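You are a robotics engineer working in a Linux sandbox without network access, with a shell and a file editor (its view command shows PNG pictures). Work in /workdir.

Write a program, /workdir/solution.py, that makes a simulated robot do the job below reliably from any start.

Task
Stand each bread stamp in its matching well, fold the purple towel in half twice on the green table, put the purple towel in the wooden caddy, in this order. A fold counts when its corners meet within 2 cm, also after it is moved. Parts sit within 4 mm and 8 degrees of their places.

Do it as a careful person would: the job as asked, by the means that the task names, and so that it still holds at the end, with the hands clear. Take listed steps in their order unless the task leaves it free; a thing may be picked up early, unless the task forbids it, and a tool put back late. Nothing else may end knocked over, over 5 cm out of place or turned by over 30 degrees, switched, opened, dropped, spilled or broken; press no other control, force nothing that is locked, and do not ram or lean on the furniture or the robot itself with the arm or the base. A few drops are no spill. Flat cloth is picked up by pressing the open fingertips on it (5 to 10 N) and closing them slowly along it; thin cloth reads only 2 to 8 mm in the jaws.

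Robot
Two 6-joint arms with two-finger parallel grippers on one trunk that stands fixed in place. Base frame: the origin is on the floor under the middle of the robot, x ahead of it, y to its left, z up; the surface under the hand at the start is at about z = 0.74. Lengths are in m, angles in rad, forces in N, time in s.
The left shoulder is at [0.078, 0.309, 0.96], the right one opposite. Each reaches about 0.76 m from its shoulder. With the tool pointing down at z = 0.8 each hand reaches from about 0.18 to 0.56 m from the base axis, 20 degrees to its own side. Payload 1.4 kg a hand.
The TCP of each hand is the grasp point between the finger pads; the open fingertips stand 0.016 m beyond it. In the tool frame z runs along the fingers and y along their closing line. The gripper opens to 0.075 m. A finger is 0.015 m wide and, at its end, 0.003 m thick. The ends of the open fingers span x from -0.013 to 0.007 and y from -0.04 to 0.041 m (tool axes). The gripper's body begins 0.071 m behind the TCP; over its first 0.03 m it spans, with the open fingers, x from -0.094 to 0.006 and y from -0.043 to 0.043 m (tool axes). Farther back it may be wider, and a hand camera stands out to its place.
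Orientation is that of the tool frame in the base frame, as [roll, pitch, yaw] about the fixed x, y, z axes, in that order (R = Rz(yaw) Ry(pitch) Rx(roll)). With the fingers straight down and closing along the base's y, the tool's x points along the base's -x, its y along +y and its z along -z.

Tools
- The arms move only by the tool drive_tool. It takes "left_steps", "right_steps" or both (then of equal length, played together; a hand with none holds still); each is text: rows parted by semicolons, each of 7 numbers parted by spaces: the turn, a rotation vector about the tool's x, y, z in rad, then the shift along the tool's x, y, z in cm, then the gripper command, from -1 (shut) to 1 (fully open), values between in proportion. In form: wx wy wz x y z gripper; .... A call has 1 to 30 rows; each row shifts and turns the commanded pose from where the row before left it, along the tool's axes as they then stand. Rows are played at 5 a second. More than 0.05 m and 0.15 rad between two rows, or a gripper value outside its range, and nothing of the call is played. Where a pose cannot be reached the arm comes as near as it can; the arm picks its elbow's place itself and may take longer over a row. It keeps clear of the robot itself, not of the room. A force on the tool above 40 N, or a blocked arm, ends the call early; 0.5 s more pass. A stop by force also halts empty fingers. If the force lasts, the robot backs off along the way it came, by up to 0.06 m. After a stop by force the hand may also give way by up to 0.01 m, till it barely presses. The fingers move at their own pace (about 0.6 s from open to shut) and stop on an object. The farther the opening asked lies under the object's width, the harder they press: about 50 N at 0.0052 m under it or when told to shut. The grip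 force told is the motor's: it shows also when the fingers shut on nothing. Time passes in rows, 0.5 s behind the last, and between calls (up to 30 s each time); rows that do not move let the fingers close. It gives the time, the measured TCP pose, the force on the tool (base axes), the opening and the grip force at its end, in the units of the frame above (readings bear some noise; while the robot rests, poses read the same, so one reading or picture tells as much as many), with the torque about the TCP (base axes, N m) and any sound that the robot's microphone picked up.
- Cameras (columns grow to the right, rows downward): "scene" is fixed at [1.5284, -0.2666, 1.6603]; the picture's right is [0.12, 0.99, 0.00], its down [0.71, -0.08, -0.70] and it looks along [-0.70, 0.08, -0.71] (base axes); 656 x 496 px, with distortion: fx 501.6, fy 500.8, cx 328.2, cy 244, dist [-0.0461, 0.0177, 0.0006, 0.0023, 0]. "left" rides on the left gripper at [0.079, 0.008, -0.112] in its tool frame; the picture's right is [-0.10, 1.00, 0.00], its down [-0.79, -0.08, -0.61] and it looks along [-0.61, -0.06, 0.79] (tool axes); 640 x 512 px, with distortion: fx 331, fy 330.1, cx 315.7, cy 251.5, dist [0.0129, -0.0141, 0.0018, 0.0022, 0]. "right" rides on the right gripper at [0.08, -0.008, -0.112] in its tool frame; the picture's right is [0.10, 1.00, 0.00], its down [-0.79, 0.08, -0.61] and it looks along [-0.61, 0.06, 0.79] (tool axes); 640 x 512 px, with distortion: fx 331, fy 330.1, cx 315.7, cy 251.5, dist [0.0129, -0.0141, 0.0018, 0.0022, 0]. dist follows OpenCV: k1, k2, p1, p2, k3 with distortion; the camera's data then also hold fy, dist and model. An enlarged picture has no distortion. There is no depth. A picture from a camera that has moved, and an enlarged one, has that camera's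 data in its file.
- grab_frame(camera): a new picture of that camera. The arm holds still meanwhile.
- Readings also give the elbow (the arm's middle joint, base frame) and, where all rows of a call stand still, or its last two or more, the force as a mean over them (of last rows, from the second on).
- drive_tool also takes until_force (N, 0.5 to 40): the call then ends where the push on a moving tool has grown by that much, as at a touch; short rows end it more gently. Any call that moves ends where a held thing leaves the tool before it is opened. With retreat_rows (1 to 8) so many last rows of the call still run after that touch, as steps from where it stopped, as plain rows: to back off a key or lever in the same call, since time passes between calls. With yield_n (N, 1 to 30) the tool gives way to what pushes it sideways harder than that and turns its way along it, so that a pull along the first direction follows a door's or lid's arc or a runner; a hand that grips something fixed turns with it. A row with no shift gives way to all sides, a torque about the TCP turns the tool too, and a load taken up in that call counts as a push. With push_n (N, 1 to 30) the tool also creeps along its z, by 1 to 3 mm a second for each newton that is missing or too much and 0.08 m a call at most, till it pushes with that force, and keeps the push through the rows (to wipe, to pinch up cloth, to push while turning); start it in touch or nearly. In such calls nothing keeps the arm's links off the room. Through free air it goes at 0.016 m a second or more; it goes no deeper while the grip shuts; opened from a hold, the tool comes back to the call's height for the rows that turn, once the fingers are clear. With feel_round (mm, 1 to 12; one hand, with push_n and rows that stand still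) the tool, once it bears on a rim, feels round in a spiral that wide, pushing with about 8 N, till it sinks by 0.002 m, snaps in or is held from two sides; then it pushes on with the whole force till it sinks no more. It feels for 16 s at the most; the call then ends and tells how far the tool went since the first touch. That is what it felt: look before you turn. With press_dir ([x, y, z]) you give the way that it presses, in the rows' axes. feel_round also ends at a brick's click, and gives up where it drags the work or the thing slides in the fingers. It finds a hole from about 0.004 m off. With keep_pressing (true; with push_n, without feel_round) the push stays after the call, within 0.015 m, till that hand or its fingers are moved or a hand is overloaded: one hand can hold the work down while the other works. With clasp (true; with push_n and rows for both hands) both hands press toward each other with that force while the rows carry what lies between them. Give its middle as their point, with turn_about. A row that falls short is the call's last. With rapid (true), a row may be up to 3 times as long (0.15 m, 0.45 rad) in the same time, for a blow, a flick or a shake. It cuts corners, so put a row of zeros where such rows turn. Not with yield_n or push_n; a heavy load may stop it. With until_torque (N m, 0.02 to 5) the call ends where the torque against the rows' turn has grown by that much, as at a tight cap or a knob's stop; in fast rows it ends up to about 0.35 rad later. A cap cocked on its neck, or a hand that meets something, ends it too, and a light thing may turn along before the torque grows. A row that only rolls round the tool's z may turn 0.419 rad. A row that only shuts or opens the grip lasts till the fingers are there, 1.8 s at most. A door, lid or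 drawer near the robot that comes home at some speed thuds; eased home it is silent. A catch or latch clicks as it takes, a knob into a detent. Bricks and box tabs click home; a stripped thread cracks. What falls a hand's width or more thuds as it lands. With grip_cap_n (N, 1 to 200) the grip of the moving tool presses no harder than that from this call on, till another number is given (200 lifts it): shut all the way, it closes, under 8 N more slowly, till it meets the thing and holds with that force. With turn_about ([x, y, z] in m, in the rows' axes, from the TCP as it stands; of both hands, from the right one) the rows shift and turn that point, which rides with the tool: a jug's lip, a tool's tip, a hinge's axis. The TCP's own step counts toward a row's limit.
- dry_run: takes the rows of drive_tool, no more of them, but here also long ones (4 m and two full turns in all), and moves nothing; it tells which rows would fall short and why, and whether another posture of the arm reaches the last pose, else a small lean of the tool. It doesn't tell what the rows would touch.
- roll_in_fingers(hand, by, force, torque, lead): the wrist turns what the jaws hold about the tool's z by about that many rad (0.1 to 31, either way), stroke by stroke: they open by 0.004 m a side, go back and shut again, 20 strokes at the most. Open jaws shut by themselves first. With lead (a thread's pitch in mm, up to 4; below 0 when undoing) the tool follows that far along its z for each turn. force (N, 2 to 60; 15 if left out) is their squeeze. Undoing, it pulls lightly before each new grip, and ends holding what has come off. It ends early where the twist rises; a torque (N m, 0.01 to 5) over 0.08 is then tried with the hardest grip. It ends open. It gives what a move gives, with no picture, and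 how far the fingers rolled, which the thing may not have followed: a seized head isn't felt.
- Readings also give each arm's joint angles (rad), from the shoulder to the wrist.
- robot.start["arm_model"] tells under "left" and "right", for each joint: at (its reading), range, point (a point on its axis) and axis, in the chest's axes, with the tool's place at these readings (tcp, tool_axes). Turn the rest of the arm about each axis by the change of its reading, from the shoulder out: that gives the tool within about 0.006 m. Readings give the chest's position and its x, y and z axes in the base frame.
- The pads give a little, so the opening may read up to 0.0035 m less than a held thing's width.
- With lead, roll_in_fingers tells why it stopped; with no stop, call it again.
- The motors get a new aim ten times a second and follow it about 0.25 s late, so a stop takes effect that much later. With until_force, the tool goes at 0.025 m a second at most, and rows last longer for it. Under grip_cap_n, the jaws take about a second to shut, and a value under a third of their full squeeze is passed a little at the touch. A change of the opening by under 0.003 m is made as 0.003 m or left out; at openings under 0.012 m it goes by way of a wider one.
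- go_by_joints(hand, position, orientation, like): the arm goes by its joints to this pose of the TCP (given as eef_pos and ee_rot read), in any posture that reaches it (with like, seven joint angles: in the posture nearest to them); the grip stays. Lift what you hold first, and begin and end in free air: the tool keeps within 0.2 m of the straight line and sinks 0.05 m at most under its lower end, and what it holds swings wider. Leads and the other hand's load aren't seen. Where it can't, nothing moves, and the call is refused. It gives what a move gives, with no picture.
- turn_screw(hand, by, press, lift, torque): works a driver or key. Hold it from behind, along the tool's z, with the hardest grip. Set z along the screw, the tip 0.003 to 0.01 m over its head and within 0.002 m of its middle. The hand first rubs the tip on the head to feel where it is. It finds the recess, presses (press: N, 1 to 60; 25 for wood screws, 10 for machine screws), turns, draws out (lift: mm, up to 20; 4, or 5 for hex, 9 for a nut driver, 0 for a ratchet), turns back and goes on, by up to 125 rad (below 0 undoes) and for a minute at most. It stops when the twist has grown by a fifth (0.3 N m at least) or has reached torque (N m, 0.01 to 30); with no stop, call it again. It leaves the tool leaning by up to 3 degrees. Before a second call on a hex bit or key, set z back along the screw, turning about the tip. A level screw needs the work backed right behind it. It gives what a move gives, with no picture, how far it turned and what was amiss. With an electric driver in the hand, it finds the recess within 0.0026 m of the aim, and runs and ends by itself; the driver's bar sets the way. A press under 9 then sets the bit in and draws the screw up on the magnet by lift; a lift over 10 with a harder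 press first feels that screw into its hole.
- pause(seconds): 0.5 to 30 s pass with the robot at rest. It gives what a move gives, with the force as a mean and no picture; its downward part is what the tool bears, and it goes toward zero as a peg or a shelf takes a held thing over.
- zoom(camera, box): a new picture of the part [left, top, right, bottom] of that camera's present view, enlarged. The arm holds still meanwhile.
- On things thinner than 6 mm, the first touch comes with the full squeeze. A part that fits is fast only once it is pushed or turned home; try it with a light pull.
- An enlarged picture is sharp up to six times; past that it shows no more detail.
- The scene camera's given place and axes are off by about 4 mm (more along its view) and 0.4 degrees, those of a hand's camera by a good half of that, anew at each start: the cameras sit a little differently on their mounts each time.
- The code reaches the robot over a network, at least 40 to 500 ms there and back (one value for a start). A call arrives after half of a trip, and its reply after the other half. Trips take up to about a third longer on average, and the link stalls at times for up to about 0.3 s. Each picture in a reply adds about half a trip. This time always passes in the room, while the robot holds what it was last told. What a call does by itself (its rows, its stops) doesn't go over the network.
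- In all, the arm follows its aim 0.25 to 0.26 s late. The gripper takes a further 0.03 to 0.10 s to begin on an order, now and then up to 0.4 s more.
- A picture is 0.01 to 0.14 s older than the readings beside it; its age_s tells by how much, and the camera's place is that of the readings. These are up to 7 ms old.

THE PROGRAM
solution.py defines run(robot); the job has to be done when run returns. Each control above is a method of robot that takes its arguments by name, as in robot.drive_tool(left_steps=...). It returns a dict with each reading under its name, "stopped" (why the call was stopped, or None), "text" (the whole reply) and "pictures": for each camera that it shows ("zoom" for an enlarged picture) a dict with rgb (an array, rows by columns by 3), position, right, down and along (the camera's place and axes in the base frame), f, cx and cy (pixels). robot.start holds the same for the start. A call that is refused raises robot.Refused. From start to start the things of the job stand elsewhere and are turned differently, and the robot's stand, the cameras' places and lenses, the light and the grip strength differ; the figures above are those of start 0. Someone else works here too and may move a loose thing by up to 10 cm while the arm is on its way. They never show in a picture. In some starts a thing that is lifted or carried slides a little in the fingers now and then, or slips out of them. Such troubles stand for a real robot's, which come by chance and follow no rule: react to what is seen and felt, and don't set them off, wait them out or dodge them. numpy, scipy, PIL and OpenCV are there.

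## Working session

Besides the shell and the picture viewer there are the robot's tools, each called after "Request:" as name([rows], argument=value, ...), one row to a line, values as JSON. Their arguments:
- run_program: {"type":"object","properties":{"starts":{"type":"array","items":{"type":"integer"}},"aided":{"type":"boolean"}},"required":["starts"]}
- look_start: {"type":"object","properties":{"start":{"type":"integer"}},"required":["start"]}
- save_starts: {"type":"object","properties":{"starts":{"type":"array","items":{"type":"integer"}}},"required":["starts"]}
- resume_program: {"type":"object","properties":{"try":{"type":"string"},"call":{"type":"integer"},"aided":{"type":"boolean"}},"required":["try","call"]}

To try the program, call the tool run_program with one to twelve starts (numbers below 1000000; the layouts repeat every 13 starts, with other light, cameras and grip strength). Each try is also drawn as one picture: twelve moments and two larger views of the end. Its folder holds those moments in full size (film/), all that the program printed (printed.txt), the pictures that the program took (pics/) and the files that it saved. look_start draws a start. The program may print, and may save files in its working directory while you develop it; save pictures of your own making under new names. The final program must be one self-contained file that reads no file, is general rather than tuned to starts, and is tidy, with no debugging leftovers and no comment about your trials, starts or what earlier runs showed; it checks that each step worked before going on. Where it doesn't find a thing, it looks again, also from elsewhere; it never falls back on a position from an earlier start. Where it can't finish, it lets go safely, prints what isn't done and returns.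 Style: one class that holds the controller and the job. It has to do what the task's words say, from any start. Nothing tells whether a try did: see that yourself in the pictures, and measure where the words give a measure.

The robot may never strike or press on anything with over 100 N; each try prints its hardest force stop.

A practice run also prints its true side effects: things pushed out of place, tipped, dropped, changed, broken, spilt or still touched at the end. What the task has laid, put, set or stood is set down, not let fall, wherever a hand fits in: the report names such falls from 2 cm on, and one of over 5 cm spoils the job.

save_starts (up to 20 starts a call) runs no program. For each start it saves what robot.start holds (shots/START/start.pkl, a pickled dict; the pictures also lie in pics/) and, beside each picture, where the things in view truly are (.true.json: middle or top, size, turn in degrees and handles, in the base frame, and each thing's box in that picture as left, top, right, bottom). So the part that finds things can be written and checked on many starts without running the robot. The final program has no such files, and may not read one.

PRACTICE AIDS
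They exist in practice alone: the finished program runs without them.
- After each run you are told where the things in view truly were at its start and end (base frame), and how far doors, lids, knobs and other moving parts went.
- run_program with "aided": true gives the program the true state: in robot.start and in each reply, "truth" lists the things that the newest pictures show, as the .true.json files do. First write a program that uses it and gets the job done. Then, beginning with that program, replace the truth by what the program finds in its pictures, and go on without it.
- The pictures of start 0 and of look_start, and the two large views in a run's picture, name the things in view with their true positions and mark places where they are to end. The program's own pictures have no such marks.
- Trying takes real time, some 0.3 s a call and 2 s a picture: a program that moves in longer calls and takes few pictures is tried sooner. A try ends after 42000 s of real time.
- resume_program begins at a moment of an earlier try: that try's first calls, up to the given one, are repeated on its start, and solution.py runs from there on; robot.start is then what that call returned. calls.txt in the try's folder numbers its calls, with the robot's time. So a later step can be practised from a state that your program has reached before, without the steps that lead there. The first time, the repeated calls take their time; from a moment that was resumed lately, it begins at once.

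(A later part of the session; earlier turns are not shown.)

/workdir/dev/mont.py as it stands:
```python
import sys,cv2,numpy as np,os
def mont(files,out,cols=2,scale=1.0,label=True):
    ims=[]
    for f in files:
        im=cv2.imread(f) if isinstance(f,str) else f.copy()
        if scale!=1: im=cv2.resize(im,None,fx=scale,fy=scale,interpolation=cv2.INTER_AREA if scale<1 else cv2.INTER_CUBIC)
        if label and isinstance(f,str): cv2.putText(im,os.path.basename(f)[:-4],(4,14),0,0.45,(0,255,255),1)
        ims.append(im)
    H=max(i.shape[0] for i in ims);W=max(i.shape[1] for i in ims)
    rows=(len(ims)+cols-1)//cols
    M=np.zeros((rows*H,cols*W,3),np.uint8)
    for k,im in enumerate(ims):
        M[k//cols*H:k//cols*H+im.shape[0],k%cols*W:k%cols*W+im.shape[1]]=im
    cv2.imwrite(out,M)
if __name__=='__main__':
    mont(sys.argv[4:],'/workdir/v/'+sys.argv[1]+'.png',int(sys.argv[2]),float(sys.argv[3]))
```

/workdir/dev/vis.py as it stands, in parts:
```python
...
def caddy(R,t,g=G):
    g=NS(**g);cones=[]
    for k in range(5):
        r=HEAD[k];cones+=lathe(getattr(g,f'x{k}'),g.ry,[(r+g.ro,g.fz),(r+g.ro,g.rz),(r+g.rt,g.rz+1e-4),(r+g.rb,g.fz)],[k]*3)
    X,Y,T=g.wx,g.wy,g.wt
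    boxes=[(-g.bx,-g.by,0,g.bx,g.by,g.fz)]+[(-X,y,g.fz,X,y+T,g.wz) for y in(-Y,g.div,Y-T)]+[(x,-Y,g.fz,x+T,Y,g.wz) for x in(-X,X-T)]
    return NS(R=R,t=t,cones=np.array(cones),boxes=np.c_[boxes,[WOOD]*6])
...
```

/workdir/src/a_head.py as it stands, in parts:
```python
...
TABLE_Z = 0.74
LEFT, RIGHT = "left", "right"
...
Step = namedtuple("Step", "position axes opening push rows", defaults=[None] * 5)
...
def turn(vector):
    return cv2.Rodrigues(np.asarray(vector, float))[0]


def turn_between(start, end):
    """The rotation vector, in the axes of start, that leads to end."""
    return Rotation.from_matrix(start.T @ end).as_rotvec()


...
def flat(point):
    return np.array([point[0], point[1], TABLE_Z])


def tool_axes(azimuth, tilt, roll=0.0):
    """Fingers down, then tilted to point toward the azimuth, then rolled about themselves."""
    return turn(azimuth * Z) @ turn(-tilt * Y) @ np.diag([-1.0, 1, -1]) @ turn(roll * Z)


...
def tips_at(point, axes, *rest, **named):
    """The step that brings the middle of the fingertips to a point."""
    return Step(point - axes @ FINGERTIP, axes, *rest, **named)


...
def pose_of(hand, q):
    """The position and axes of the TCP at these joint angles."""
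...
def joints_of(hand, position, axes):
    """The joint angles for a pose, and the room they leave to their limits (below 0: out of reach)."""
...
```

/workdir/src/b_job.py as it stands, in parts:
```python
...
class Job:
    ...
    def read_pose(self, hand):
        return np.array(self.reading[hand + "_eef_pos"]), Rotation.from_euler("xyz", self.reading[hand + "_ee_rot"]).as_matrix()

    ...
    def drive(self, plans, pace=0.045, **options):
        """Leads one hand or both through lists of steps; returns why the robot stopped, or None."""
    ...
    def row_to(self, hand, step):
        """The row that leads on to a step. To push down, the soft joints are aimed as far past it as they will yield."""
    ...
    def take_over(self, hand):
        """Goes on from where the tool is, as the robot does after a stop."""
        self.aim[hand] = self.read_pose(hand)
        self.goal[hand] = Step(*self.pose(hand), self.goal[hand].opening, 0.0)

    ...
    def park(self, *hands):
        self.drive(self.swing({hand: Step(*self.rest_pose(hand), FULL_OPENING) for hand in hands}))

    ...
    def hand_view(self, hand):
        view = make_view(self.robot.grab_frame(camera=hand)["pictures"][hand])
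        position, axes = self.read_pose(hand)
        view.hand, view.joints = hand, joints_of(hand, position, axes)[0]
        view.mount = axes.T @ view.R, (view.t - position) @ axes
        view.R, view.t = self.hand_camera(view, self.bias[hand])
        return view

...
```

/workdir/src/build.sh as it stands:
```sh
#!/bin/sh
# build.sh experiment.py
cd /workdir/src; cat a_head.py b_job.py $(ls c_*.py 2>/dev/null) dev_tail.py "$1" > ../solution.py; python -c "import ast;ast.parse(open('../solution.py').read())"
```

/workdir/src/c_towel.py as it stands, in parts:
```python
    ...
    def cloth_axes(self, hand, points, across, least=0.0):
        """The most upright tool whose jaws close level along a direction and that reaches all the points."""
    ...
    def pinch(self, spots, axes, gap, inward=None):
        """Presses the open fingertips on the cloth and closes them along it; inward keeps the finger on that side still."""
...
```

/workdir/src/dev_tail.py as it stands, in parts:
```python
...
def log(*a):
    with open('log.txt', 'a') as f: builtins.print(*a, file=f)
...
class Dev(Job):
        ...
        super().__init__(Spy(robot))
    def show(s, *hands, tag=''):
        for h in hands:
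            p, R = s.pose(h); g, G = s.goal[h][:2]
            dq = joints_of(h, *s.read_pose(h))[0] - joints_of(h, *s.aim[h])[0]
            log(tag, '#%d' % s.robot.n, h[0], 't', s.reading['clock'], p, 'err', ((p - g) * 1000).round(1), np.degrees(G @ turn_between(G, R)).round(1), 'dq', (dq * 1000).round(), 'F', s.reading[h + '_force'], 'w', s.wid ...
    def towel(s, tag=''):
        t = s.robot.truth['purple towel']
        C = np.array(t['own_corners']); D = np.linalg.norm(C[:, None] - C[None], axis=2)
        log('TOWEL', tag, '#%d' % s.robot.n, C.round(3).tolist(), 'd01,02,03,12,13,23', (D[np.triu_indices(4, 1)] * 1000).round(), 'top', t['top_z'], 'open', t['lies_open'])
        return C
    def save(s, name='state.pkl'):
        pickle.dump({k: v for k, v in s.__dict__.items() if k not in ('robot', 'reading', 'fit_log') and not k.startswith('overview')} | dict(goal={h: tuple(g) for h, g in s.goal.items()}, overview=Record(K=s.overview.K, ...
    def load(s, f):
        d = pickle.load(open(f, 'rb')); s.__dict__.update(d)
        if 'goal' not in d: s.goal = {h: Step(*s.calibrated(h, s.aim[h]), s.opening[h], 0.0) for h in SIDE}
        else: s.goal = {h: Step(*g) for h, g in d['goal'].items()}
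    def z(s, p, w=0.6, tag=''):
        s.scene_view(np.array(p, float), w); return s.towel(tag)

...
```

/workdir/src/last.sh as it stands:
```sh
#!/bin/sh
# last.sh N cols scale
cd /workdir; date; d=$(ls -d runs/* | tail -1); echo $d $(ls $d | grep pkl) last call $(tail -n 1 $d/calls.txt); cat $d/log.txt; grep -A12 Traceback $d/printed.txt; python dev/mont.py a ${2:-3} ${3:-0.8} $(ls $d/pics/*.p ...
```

Request:
resume_program(try="023_start4", call=52, aided=true)

```text
start 4: the program crashed; ended at 115 s after 6 calls; force stops 0; side effects: none; picture: runs/024_start4/film.png
truly, at the start (base frame, m): wooden caddy middle [0.47, 0.19, 0.755], turned 90.0 degrees; smallest bread stamp middle [0.479, 0.393, 0.796], turned 92.0 degrees; small bread stamp middle [0.612, 0.427, 0.796], turned 101.0 degrees; medium bread stamp middle [0.342, 0.416, 0.796], turned -164.0 degrees; large bread stamp middle [0.418, 0.391, 0.796], turned 92.0 degrees; largest bread stamp middle [0.546, 0.395, 0.796], turned 92.0 degrees; purple towel middle [0.457, -0.304, 0.741], its own corners [[0.643, -0.087, 0.741], [0.329, -0.055, 0.742], [0.278, -0.513, 0.741], [0.593, -0.546, 0.74]], 100% lying open; green table top [0.67, 0.07, 0.74], turned 90.0 degrees; wooden caddy top [0.47, 0.154, 0.748], turned 90.0 degrees; stamp board middle [0.482, 0.393, 0.745], turned 92.0 degrees
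truly, at the end (base frame, m): wooden caddy middle [0.47, 0.19, 0.755], turned 90.0 degrees; smallest bread stamp middle [0.479, 0.393, 0.796], turned 92.0 degrees; small bread stamp middle [0.612, 0.427, 0.796], turned 101.0 degrees; medium bread stamp middle [0.342, 0.416, 0.796], turned -164.0 degrees; large bread stamp middle [0.418, 0.391, 0.796], turned 92.0 degrees; largest bread stamp middle [0.546, 0.395, 0.796], turned 92.0 degrees; purple towel middle [0.412, -0.211, 0.745], its own corners [[0.337, -0.309, 0.749], [0.328, -0.31, 0.744], [0.329, -0.317, 0.743], [0.328, -0.313, 0.741]], 27% lying open; green table top [0.67, 0.07, 0.74], turned 90.0 degrees; wooden caddy top [0.47, 0.154, 0.748], turned 90.0 degrees
Traceback (most recent call last):
  File "solution.py", line 764, in run
    j.drive({LEFT: [tips_at(M + 0.025 * Z, A, gap)]}); j.hand_view(LEFT); j.B, j.A = B, A; j.save()
    ~~~~~~~^^^^^^^^^^^^^^^^^^^^^^^^^^^^^^^^^^^^^^^^^^
  File "solution.py", line 507, in drive
    raise Trouble(f"the {hand} hand can't reach that far")
<run_path>.Trouble: the left hand can't reach that far
```

```bash
cd /workdir/src; ./last.sh 6 3 0.7
```

```text
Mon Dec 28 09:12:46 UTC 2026
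runs/024_start4 004_state.pkl last call 58 114.4 s grab_frame
TOWEL folded #4 [[0.337, -0.309, 0.749], [0.328, -0.31, 0.744], [0.329, -0.317, 0.743], [0.328, -0.313, 0.741]] d01,02,03,12,13,23 [10. 13. 13.  7.  4.  5.] top 0.764 open 0.27
[ 0.2474  0.     -0.9689]
[ 0.3424 -0.1038  0.74  ] [ 0.5256 -0.1191  0.74  ] edge -0.107
Traceback (most recent call last):
  File "solution.py", line 764, in run
    j.drive({LEFT: [tips_at(M + 0.025 * Z, A, gap)]}); j.hand_view(LEFT); j.B, j.A = B, A; j.save()
    ~~~~~~~^^^^^^^^^^^^^^^^^^^^^^^^^^^^^^^^^^^^^^^^^^
  File "solution.py", line 507, in drive
    raise Trouble(f"the {hand} hand can't reach that far")
<run_path>.Trouble: the left hand can't reach that far
```

View /workdir/v/a.png

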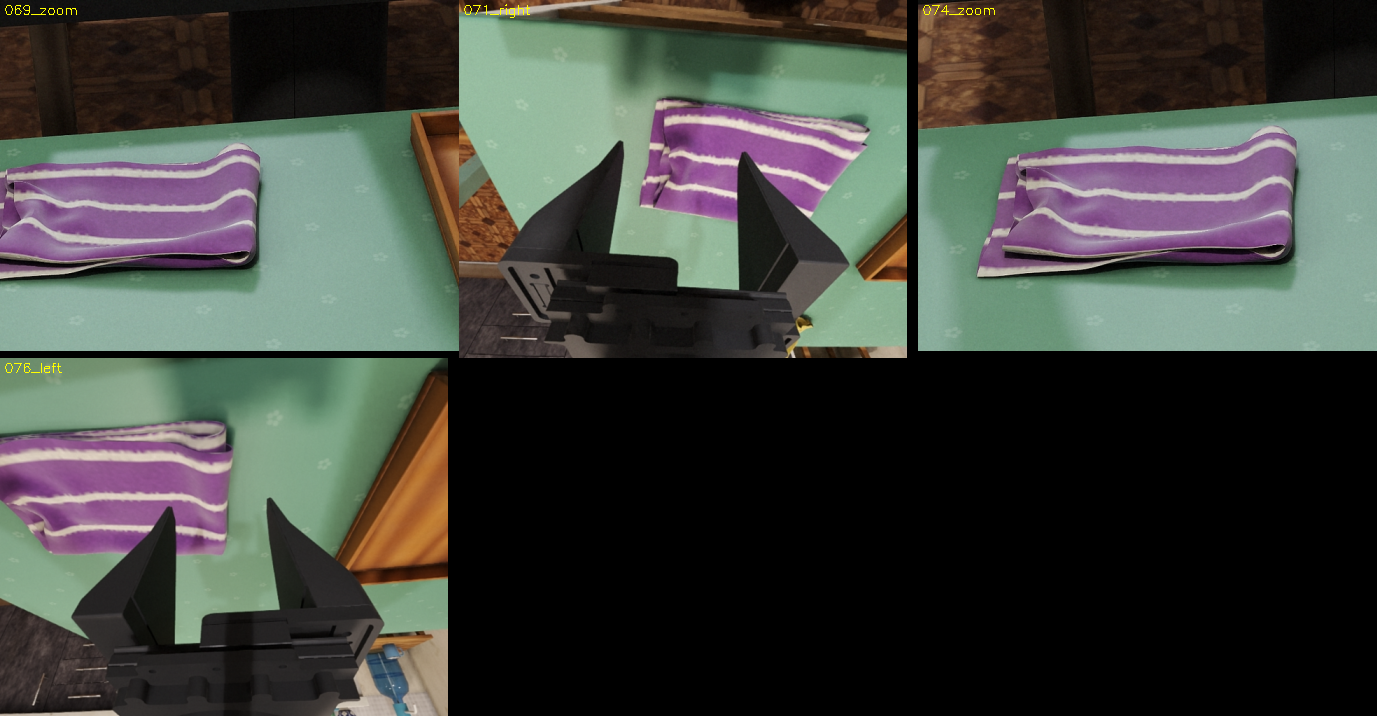

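```bash
cd /workdir; cat > src/e15.py <<'EOF'
def run(robot):
    j = Dev(robot); j.load('/workdir/runs/024_start4/004_state.pkl'); t0 = time.time(); j.take_over(LEFT)
    gap, s = 0.06, 0.048
    B = flat([0.412, -0.107 - s]); M = B + gap / 2 * Y
    A = j.cloth_axes(LEFT, [M + 0.03 * Z, B + 0.02 * Z], Y); log(A[:, 2])
    j.drive({LEFT: [tips_at(M + 0.03 * Z, A, gap)]}); j.hand_view(LEFT); j.B, j.A = B, A; j.save()
    j.pinch({LEFT: M}, {LEFT: A}, gap, {LEFT: -Y}); j.show(LEFT); j.hand_view(LEFT); j.towel('pinched')
    j.drive({LEFT: [tips_at(B + 0.02 * Z + 0.01 * Y, A, push=0, rows=2), tips_at(B + 0.27 * Z + 0.1 * Y, A)]}, pace=0.03); j.show(LEFT)
    j.z([0.39, -0.05, 0.87], 0.45, 'up'); j.save()
    y = j.caddy.t[1] - 0.036; x = j.caddy.t[0]
    def at(dx, z, tilt): return tips_at(np.array([x + dx, y, TABLE_Z + z]), tool_axes(0, tilt, ROLL))
    ROLL = min((np.pi / 2, -np.pi / 2), key=lambda r: np.linalg.norm(turn_between(turn(np.pi / 2 * Z) @ A, tool_axes(0, 0, r))))
    j.drive({LEFT: [at(0.0, 0.27, 0.4), at(0.125, 0.26, 0.55)]}, pace=0.03); j.z([x + 0.1, y, 0.87], 0.45, 'over'); j.save()
    j.drive({LEFT: [at(0.105, 0.22, 0.55), at(0.06, 0.19, 0.55), at(0.0, 0.135, 0.55)]}, pace=0.015); j.z([x + 0.05, y, 0.8], 0.4, 'broom')
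    j.drive({LEFT: [at(-0.06, 0.07, 0.6), at(-0.09, 0.03, 0.6)]}, pace=0.018); j.towel('laid')
    j.drive({LEFT: [Step(opening=0.03, rows=2), at(-0.115, 0.06, 0.6), at(-0.14, 0.15, 0.6)]}, pace=0.02); j.park(LEFT)
    j.z([x, y, 0.75], 0.4, 'in'); j.save()
    log('real', time.time() - t0)
EOF
cd src; ./build.sh e15.py
```

```text
(no output)
```

Request:
resume_program(try="024_start4", call=58, aided=true)

```text
start 4: the program crashed; ended at 120 s after 4 calls; force stops 0; side effects: bc towel is still touched; picture: runs/025_start4/film.png
truly, at the start (base frame, m): wooden caddy middle [0.47, 0.19, 0.755], turned 90.0 degrees; smallest bread stamp middle [0.479, 0.393, 0.796], turned 92.0 degrees; small bread stamp middle [0.612, 0.427, 0.796], turned 101.0 degrees; medium bread stamp middle [0.342, 0.416, 0.796], turned -164.0 degrees; large bread stamp middle [0.418, 0.391, 0.796], turned 92.0 degrees; largest bread stamp middle [0.546, 0.395, 0.796], turned 92.0 degrees; purple towel middle [0.457, -0.304, 0.741], its own corners [[0.643, -0.087, 0.741], [0.329, -0.055, 0.742], [0.278, -0.513, 0.741], [0.593, -0.546, 0.74]], 100% lying open; green table top [0.67, 0.07, 0.74], turned 90.0 degrees; wooden caddy top [0.47, 0.154, 0.748], turned 90.0 degrees; stamp board middle [0.482, 0.393, 0.745], turned 92.0 degrees
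truly, at the end (base frame, m): wooden caddy middle [0.47, 0.19, 0.755], turned 90.0 degrees; smallest bread stamp middle [0.479, 0.393, 0.796], turned 92.0 degrees; small bread stamp middle [0.612, 0.427, 0.796], turned 101.0 degrees; medium bread stamp middle [0.342, 0.416, 0.796], turned -164.0 degrees; large bread stamp middle [0.418, 0.391, 0.796], turned 92.0 degrees; largest bread stamp middle [0.546, 0.395, 0.796], turned 92.0 degrees; purple towel middle [0.412, -0.21, 0.746], its own corners [[0.332, -0.3, 0.748], [0.326, -0.303, 0.743], [0.328, -0.311, 0.743], [0.327, -0.306, 0.741]], 24% lying open; green table top [0.67, 0.07, 0.74], turned 90.0 degrees; wooden caddy top [0.47, 0.154, 0.748], turned 90.0 degrees
Traceback (most recent call last):
  File "solution.py", line 760, in run
    j.drive({LEFT: [tips_at(B + 0.02 * Z + 0.01 * Y, A, push=0, rows=2), tips_at(B + 0.27 * Z + 0.1 * Y, A)]}, pace=0.03); j.show(LEFT)
    ~~~~~~~^^^^^^^^^^^^^^^^^^^^^^^^^^^^^^^^^^^^^^^^^^^^^^^^^^^^^^^^^^^^^^^^^^^^^^^^^^^^^^^^^^^^^^^^^^^^^^^^^^^^^^^^^^^^^^
  File "solution.py", line 507, in drive
    raise Trouble(f"the {hand} hand can't reach that far")
<run_path>.Trouble: the left hand can't reach that far
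```

```bash
cd /workdir/src; ./last.sh 6 3 0.7
```

```text
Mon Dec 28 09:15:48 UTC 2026
runs/025_start4 002_state.pkl last call 62 119.7 s grab_frame
[ 0.4794  0.     -0.8776]
 #3 l t 119.6 [ 0.4041 -0.1474  0.7622] err [ 2.4  7.6 11.6] [ 1.7 -0.4  0.1] dq [ -5. -73. -40.   5.  53. -11.] F [-0.8, 3.3, 10.5] w 0.0088 51.4
TOWEL pinched #4 [[0.332, -0.3, 0.748], [0.326, -0.303, 0.743], [0.328, -0.311, 0.743], [0.327, -0.306, 0.741]] d01,02,03,12,13,23 [ 8. 13. 10.  8.  4.  5.] top 0.776 open 0.24
Traceback (most recent call last):
  File "solution.py", line 760, in run
    j.drive({LEFT: [tips_at(B + 0.02 * Z + 0.01 * Y, A, push=0, rows=2), tips_at(B + 0.27 * Z + 0.1 * Y, A)]}, pace=0.03); j.show(LEFT)
    ~~~~~~~^^^^^^^^^^^^^^^^^^^^^^^^^^^^^^^^^^^^^^^^^^^^^^^^^^^^^^^^^^^^^^^^^^^^^^^^^^^^^^^^^^^^^^^^^^^^^^^^^^^^^^^^^^^^^^
  File "solution.py", line 507, in drive
    raise Trouble(f"the {hand} hand can't reach that far")
<run_path>.Trouble: the left hand can't reach that far
```

View /workdir/v/a.png

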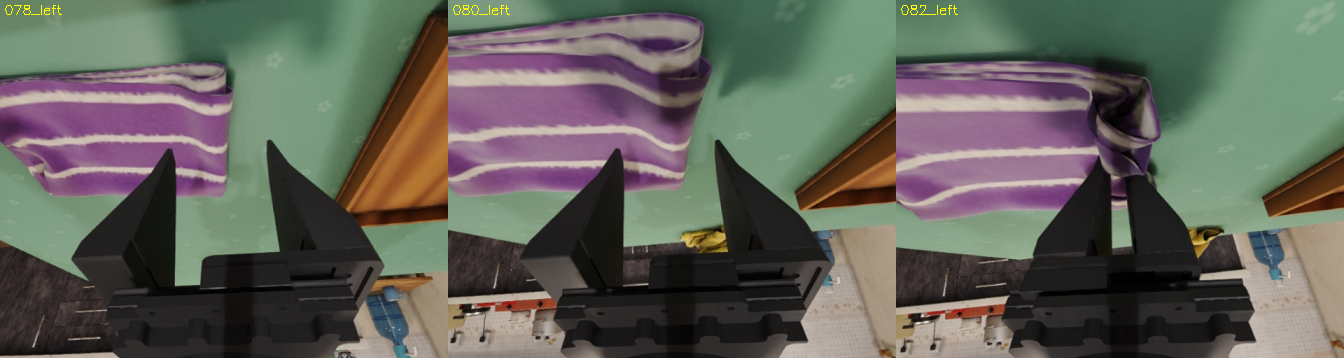

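```bash
cd /workdir; cat > src/e15.py <<'EOF'
def run(robot):
    j = Dev(robot); j.load('/workdir/runs/025_start4/002_state.pkl'); t0 = time.time(); j.take_over(LEFT); j.goal[LEFT] = j.goal[LEFT]._replace(opening=0.0)
    import copy
    B, A = j.B, j.A
    j.aim[LEFT] = pose_of(LEFT, joints_of(LEFT, *j.read_pose(LEFT))[0] - np.array([-5, -73, -40, 5, 53, -11]) / 1000)
    def up(p, R): return tips_at(p, j.leaned(LEFT, p, R), push=0)
    j.drive({LEFT: [up(B + 0.02 * Z + 0.01 * Y, A), up(B + 0.14 * Z + 0.06 * Y, A), up(B + 0.27 * Z + 0.1 * Y, A)]}, pace=0.03); j.show(LEFT)
    j.z([0.39, -0.05, 0.87], 0.45, 'up'); j.save()
    y = j.caddy.t[1] - 0.036; x = j.caddy.t[0]
    def at(dx, z, tilt): return up(np.array([x + dx, y, TABLE_Z + z]), tool_axes(0, tilt, ROLL))
    ROLL = min((np.pi / 2, -np.pi / 2), key=lambda r: np.linalg.norm(turn_between(turn(np.pi / 2 * Z) @ A, tool_axes(0, 0, r))))
    j.drive({LEFT: [at(0.0, 0.27, 0.4), at(0.125, 0.26, 0.55)]}, pace=0.03); j.z([x + 0.1, y, 0.87], 0.45, 'over'); j.save()
    j.drive({LEFT: [at(0.105, 0.22, 0.55), at(0.06, 0.19, 0.55), at(0.0, 0.135, 0.55)]}, pace=0.015); j.z([x + 0.05, y, 0.8], 0.4, 'broom')
    j.drive({LEFT: [at(-0.06, 0.07, 0.6), at(-0.09, 0.03, 0.6)]}, pace=0.018); j.z([x, y, 0.75], 0.4, 'laid')
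    j.drive({LEFT: [Step(opening=0.03, rows=2), at(-0.115, 0.06, 0.6), at(-0.14, 0.15, 0.6)]}, pace=0.02); j.park(LEFT)
    j.z([x, y, 0.75], 0.4, 'in'); j.save()
    log('real', time.time() - t0)
EOF
cd src; ./build.sh e15.py
```

```text
(no output)
```

Request:
resume_program(try="025_start4", call=62, aided=true)

```text
start 4: the program crashed; ended at 120 s after 1 calls; force stops 0; side effects: bc towel is still touched; picture: runs/026_start4/film.png
truly, at the start (base frame, m): wooden caddy middle [0.47, 0.19, 0.755], turned 90.0 degrees; smallest bread stamp middle [0.479, 0.393, 0.796], turned 92.0 degrees; small bread stamp middle [0.612, 0.427, 0.796], turned 101.0 degrees; medium bread stamp middle [0.342, 0.416, 0.796], turned -164.0 degrees; large bread stamp middle [0.418, 0.391, 0.796], turned 92.0 degrees; largest bread stamp middle [0.546, 0.395, 0.796], turned 92.0 degrees; purple towel middle [0.457, -0.304, 0.741], its own corners [[0.643, -0.087, 0.741], [0.329, -0.055, 0.742], [0.278, -0.513, 0.741], [0.593, -0.546, 0.74]], 100% lying open; green table top [0.67, 0.07, 0.74], turned 90.0 degrees; wooden caddy top [0.47, 0.154, 0.748], turned 90.0 degrees; stamp board middle [0.482, 0.393, 0.745], turned 92.0 degrees
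truly, at the end (base frame, m): wooden caddy middle [0.47, 0.19, 0.755], turned 90.0 degrees; smallest bread stamp middle [0.479, 0.393, 0.796], turned 92.0 degrees; small bread stamp middle [0.612, 0.427, 0.796], turned 101.0 degrees; medium bread stamp middle [0.342, 0.416, 0.796], turned -164.0 degrees; large bread stamp middle [0.418, 0.391, 0.796], turned 92.0 degrees; largest bread stamp middle [0.546, 0.395, 0.796], turned 92.0 degrees; purple towel middle [0.412, -0.21, 0.746], its own corners [[0.332, -0.3, 0.748], [0.326, -0.303, 0.743], [0.328, -0.311, 0.743], [0.327, -0.306, 0.741]], 24% lying open; green table top [0.67, 0.07, 0.74], turned 90.0 degrees; wooden caddy top [0.47, 0.154, 0.748], turned 90.0 degrees
Traceback (most recent call last):
  File "solution.py", line 759, in run
    j.drive({LEFT: [up(B + 0.02 * Z + 0.01 * Y, A), up(B + 0.14 * Z + 0.06 * Y, A), up(B + 0.27 * Z + 0.1 * Y, A)]}, pace=0.03); j.show(LEFT)
    ~~~~~~~^^^^^^^^^^^^^^^^^^^^^^^^^^^^^^^^^^^^^^^^^^^^^^^^^^^^^^^^^^^^^^^^^^^^^^^^^^^^^^^^^^^^^^^^^^^^^^^^^^^^^^^^^^^^^^^^^^^^
  File "solution.py", line 510, in drive
    self.reading = self.robot.drive_tool(**steps, **options)
                   ~~~~~~~~~~~~~~~~~~~~~^^^^^^^^^^^^^^^^^^^^
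  File "solution.py", line 710, in call
    r = getattr(s.r, name)(**kw); s.n += 1; s.truth.update(things(r)); s.last = r
Refused: row 1 steps farther than a row can; nothing moved
```

```bash
cd /workdir/src; ./last.sh 5 3 0.7
```

```text
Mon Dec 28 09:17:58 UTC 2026
runs/026_start4 last call 62 119.7 s grab_frame
Traceback (most recent call last):
  File "solution.py", line 759, in run
    j.drive({LEFT: [up(B + 0.02 * Z + 0.01 * Y, A), up(B + 0.14 * Z + 0.06 * Y, A), up(B + 0.27 * Z + 0.1 * Y, A)]}, pace=0.03); j.show(LEFT)
    ~~~~~~~^^^^^^^^^^^^^^^^^^^^^^^^^^^^^^^^^^^^^^^^^^^^^^^^^^^^^^^^^^^^^^^^^^^^^^^^^^^^^^^^^^^^^^^^^^^^^^^^^^^^^^^^^^^^^^^^^^^^
  File "solution.py", line 510, in drive
    self.reading = self.robot.drive_tool(**steps, **options)
                   ~~~~~~~~~~~~~~~~~~~~~^^^^^^^^^^^^^^^^^^^^
  File "solution.py", line 710, in call
    r = getattr(s.r, name)(**kw); s.n += 1; s.truth.update(things(r)); s.last = rcat: runs/026_start4/log.txt: No such file or directory
```

View /workdir/v/a.png

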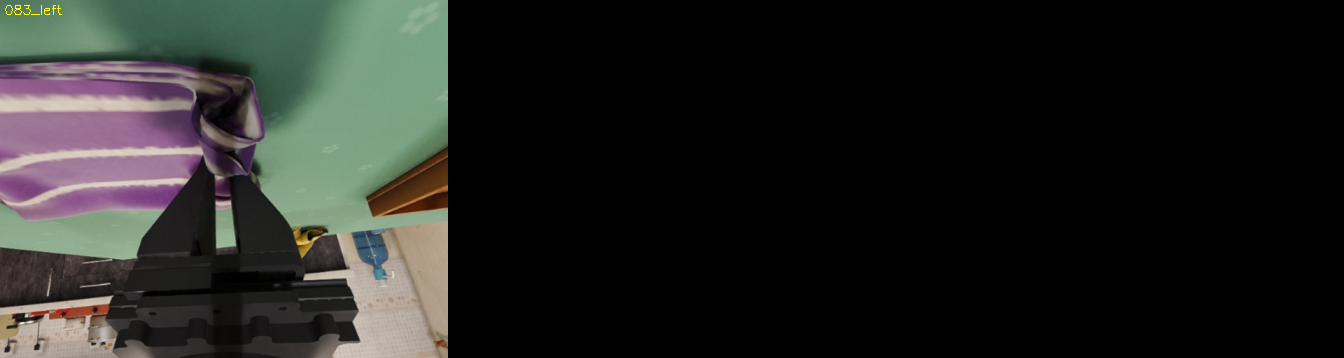

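```bash
cd /workdir/src; python - <<'EOF'
s=open('e15.py').read()
i=s.index("    j.aim[LEFT] = pose_of");k=s.index("    def up")
s=s[:i]+"    j.row_to(LEFT, tips_at(B - 0.002 * Z, A, 0.0, 8.0))\n"+s[k:]
open('e15.py','w').write(s)
d=open('dev_tail.py').read()
d=d.replace("    def show(s,","    def drive(s, *a, **k):\n        r = super().drive(*a, **k)\n        if s.overview is not None: s.save()\n        return r\n    def show(s,",1)
open('dev_tail.py','w').write(d)
EOF
./build.sh e15.py
```

```text
(no output)
```

Request:
resume_program(try="025_start4", call=62, aided=true)

```text
start 4: the program crashed; ended at 134 s after 8 calls; force stops 0; side effects: bc towel is still touched; picture: runs/027_start4/film.png
truly, at the start (base frame, m): wooden caddy middle [0.47, 0.19, 0.755], turned 90.0 degrees; smallest bread stamp middle [0.479, 0.393, 0.796], turned 92.0 degrees; small bread stamp middle [0.612, 0.427, 0.796], turned 101.0 degrees; medium bread stamp middle [0.342, 0.416, 0.796], turned -164.0 degrees; large bread stamp middle [0.418, 0.391, 0.796], turned 92.0 degrees; largest bread stamp middle [0.546, 0.395, 0.796], turned 92.0 degrees; purple towel middle [0.457, -0.304, 0.741], its own corners [[0.643, -0.087, 0.741], [0.329, -0.055, 0.742], [0.278, -0.513, 0.741], [0.593, -0.546, 0.74]], 100% lying open; green table top [0.67, 0.07, 0.74], turned 90.0 degrees; wooden caddy top [0.47, 0.154, 0.748], turned 90.0 degrees; stamp board middle [0.482, 0.393, 0.745], turned 92.0 degrees
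truly, at the end (base frame, m): wooden caddy middle [0.47, 0.19, 0.755], turned 90.0 degrees; smallest bread stamp middle [0.479, 0.393, 0.796], turned 92.0 degrees; small bread stamp middle [0.612, 0.427, 0.796], turned 101.0 degrees; medium bread stamp middle [0.342, 0.416, 0.796], turned -164.0 degrees; large bread stamp middle [0.418, 0.391, 0.796], turned 92.0 degrees; largest bread stamp middle [0.546, 0.395, 0.796], turned 92.0 degrees; purple towel middle [0.5, 0.14, 0.773], its own corners [[0.487, 0.104, 0.749], [0.566, 0.1, 0.75], [0.551, 0.111, 0.771], [0.516, 0.063, 0.749]], 21% lying open; green table top [0.67, 0.07, 0.74], turned 90.0 degrees; stamp board middle [0.482, 0.393, 0.745], turned 92.0 degrees
Traceback (most recent call last):
  File "solution.py", line 771, in run
    j.drive({LEFT: [Step(opening=0.03, rows=2), at(-0.115, 0.06, 0.6), at(-0.14, 0.15, 0.6)]}, pace=0.02); j.park(LEFT)
    ~~~~~~~^^^^^^^^^^^^^^^^^^^^^^^^^^^^^^^^^^^^^^^^^^^^^^^^^^^^^^^^^^^^^^^^^^^^^^^^^^^^^^^^^^^^^^^^^^^^^^
  File "solution.py", line 719, in drive
    r = super().drive(*a, **k)
  File "solution.py", line 507, in drive
    raise Trouble(f"the {hand} hand can't reach that far")
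<run_path>.Trouble: the left hand can't reach that far
```

```bash
cd /workdir/src; ./last.sh 5 3 0.7
```

```text
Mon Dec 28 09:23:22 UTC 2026
runs/027_start4 001_state.pkl 002_state.pkl 003_state.pkl 004_state.pkl 005_state.pkl 007_state.pkl last call 70 133.5 s zoom
 #1 l t 123.0 [ 0.3993 -0.0572  1.0155] err [-1.9 -2.7 -6.6] [0.6 0.3 0.2] dq [ 8. 11.  7. -3.  7. 10.] F [-2.3, 3.1, -2.7] w 0.0078 45.3
TOWEL up #2 [[0.306, -0.07, 0.838], [0.386, -0.095, 0.753], [0.389, -0.111, 0.767], [0.311, -0.028, 0.789]] d01,02,03,12,13,23 [119. 117.  65.  21. 107. 116.] top 1.032 open 0.1
TOWEL over #4 [[0.52, 0.077, 0.86], [0.566, 0.097, 0.756], [0.573, 0.106, 0.774], [0.544, 0.047, 0.792]] d01,02,03,12,13,23 [115. 105.  78.  21.  65.  68.] top 1.034 open 0.1
TOWEL broom #6 [[0.485, 0.095, 0.749], [0.562, 0.097, 0.754], [0.563, 0.099, 0.775], [0.536, 0.058, 0.751]] d01,02,03,12,13,23 [77. 82. 63. 21. 47. 55.] top 0.906 open 0.17
TOWEL laid #8 [[0.487, 0.104, 0.749], [0.566, 0.1, 0.75], [0.551, 0.111, 0.771], [0.516, 0.063, 0.749]] d01,02,03,12,13,23 [79. 68. 50. 28. 62. 63.] top 0.822 open 0.21
Traceback (most recent call last):
  File "solution.py", line 771, in run
    j.drive({LEFT: [Step(opening=0.03, rows=2), at(-0.115, 0.06, 0.6), at(-0.14, 0.15, 0.6)]}, pace=0.02); j.park(LEFT)
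    ~~~~~~~^^^^^^^^^^^^^^^^^^^^^^^^^^^^^^^^^^^^^^^^^^^^^^^^^^^^^^^^^^^^^^^^^^^^^^^^^^^^^^^^^^^^^^^^^^^^^^
  File "solution.py", line 719, in drive
    r = super().drive(*a, **k)
  File "solution.py", line 507, in drive
    raise Trouble(f"the {hand} hand can't reach that far")
<run_path>.Trouble: the left hand can't reach that far
```

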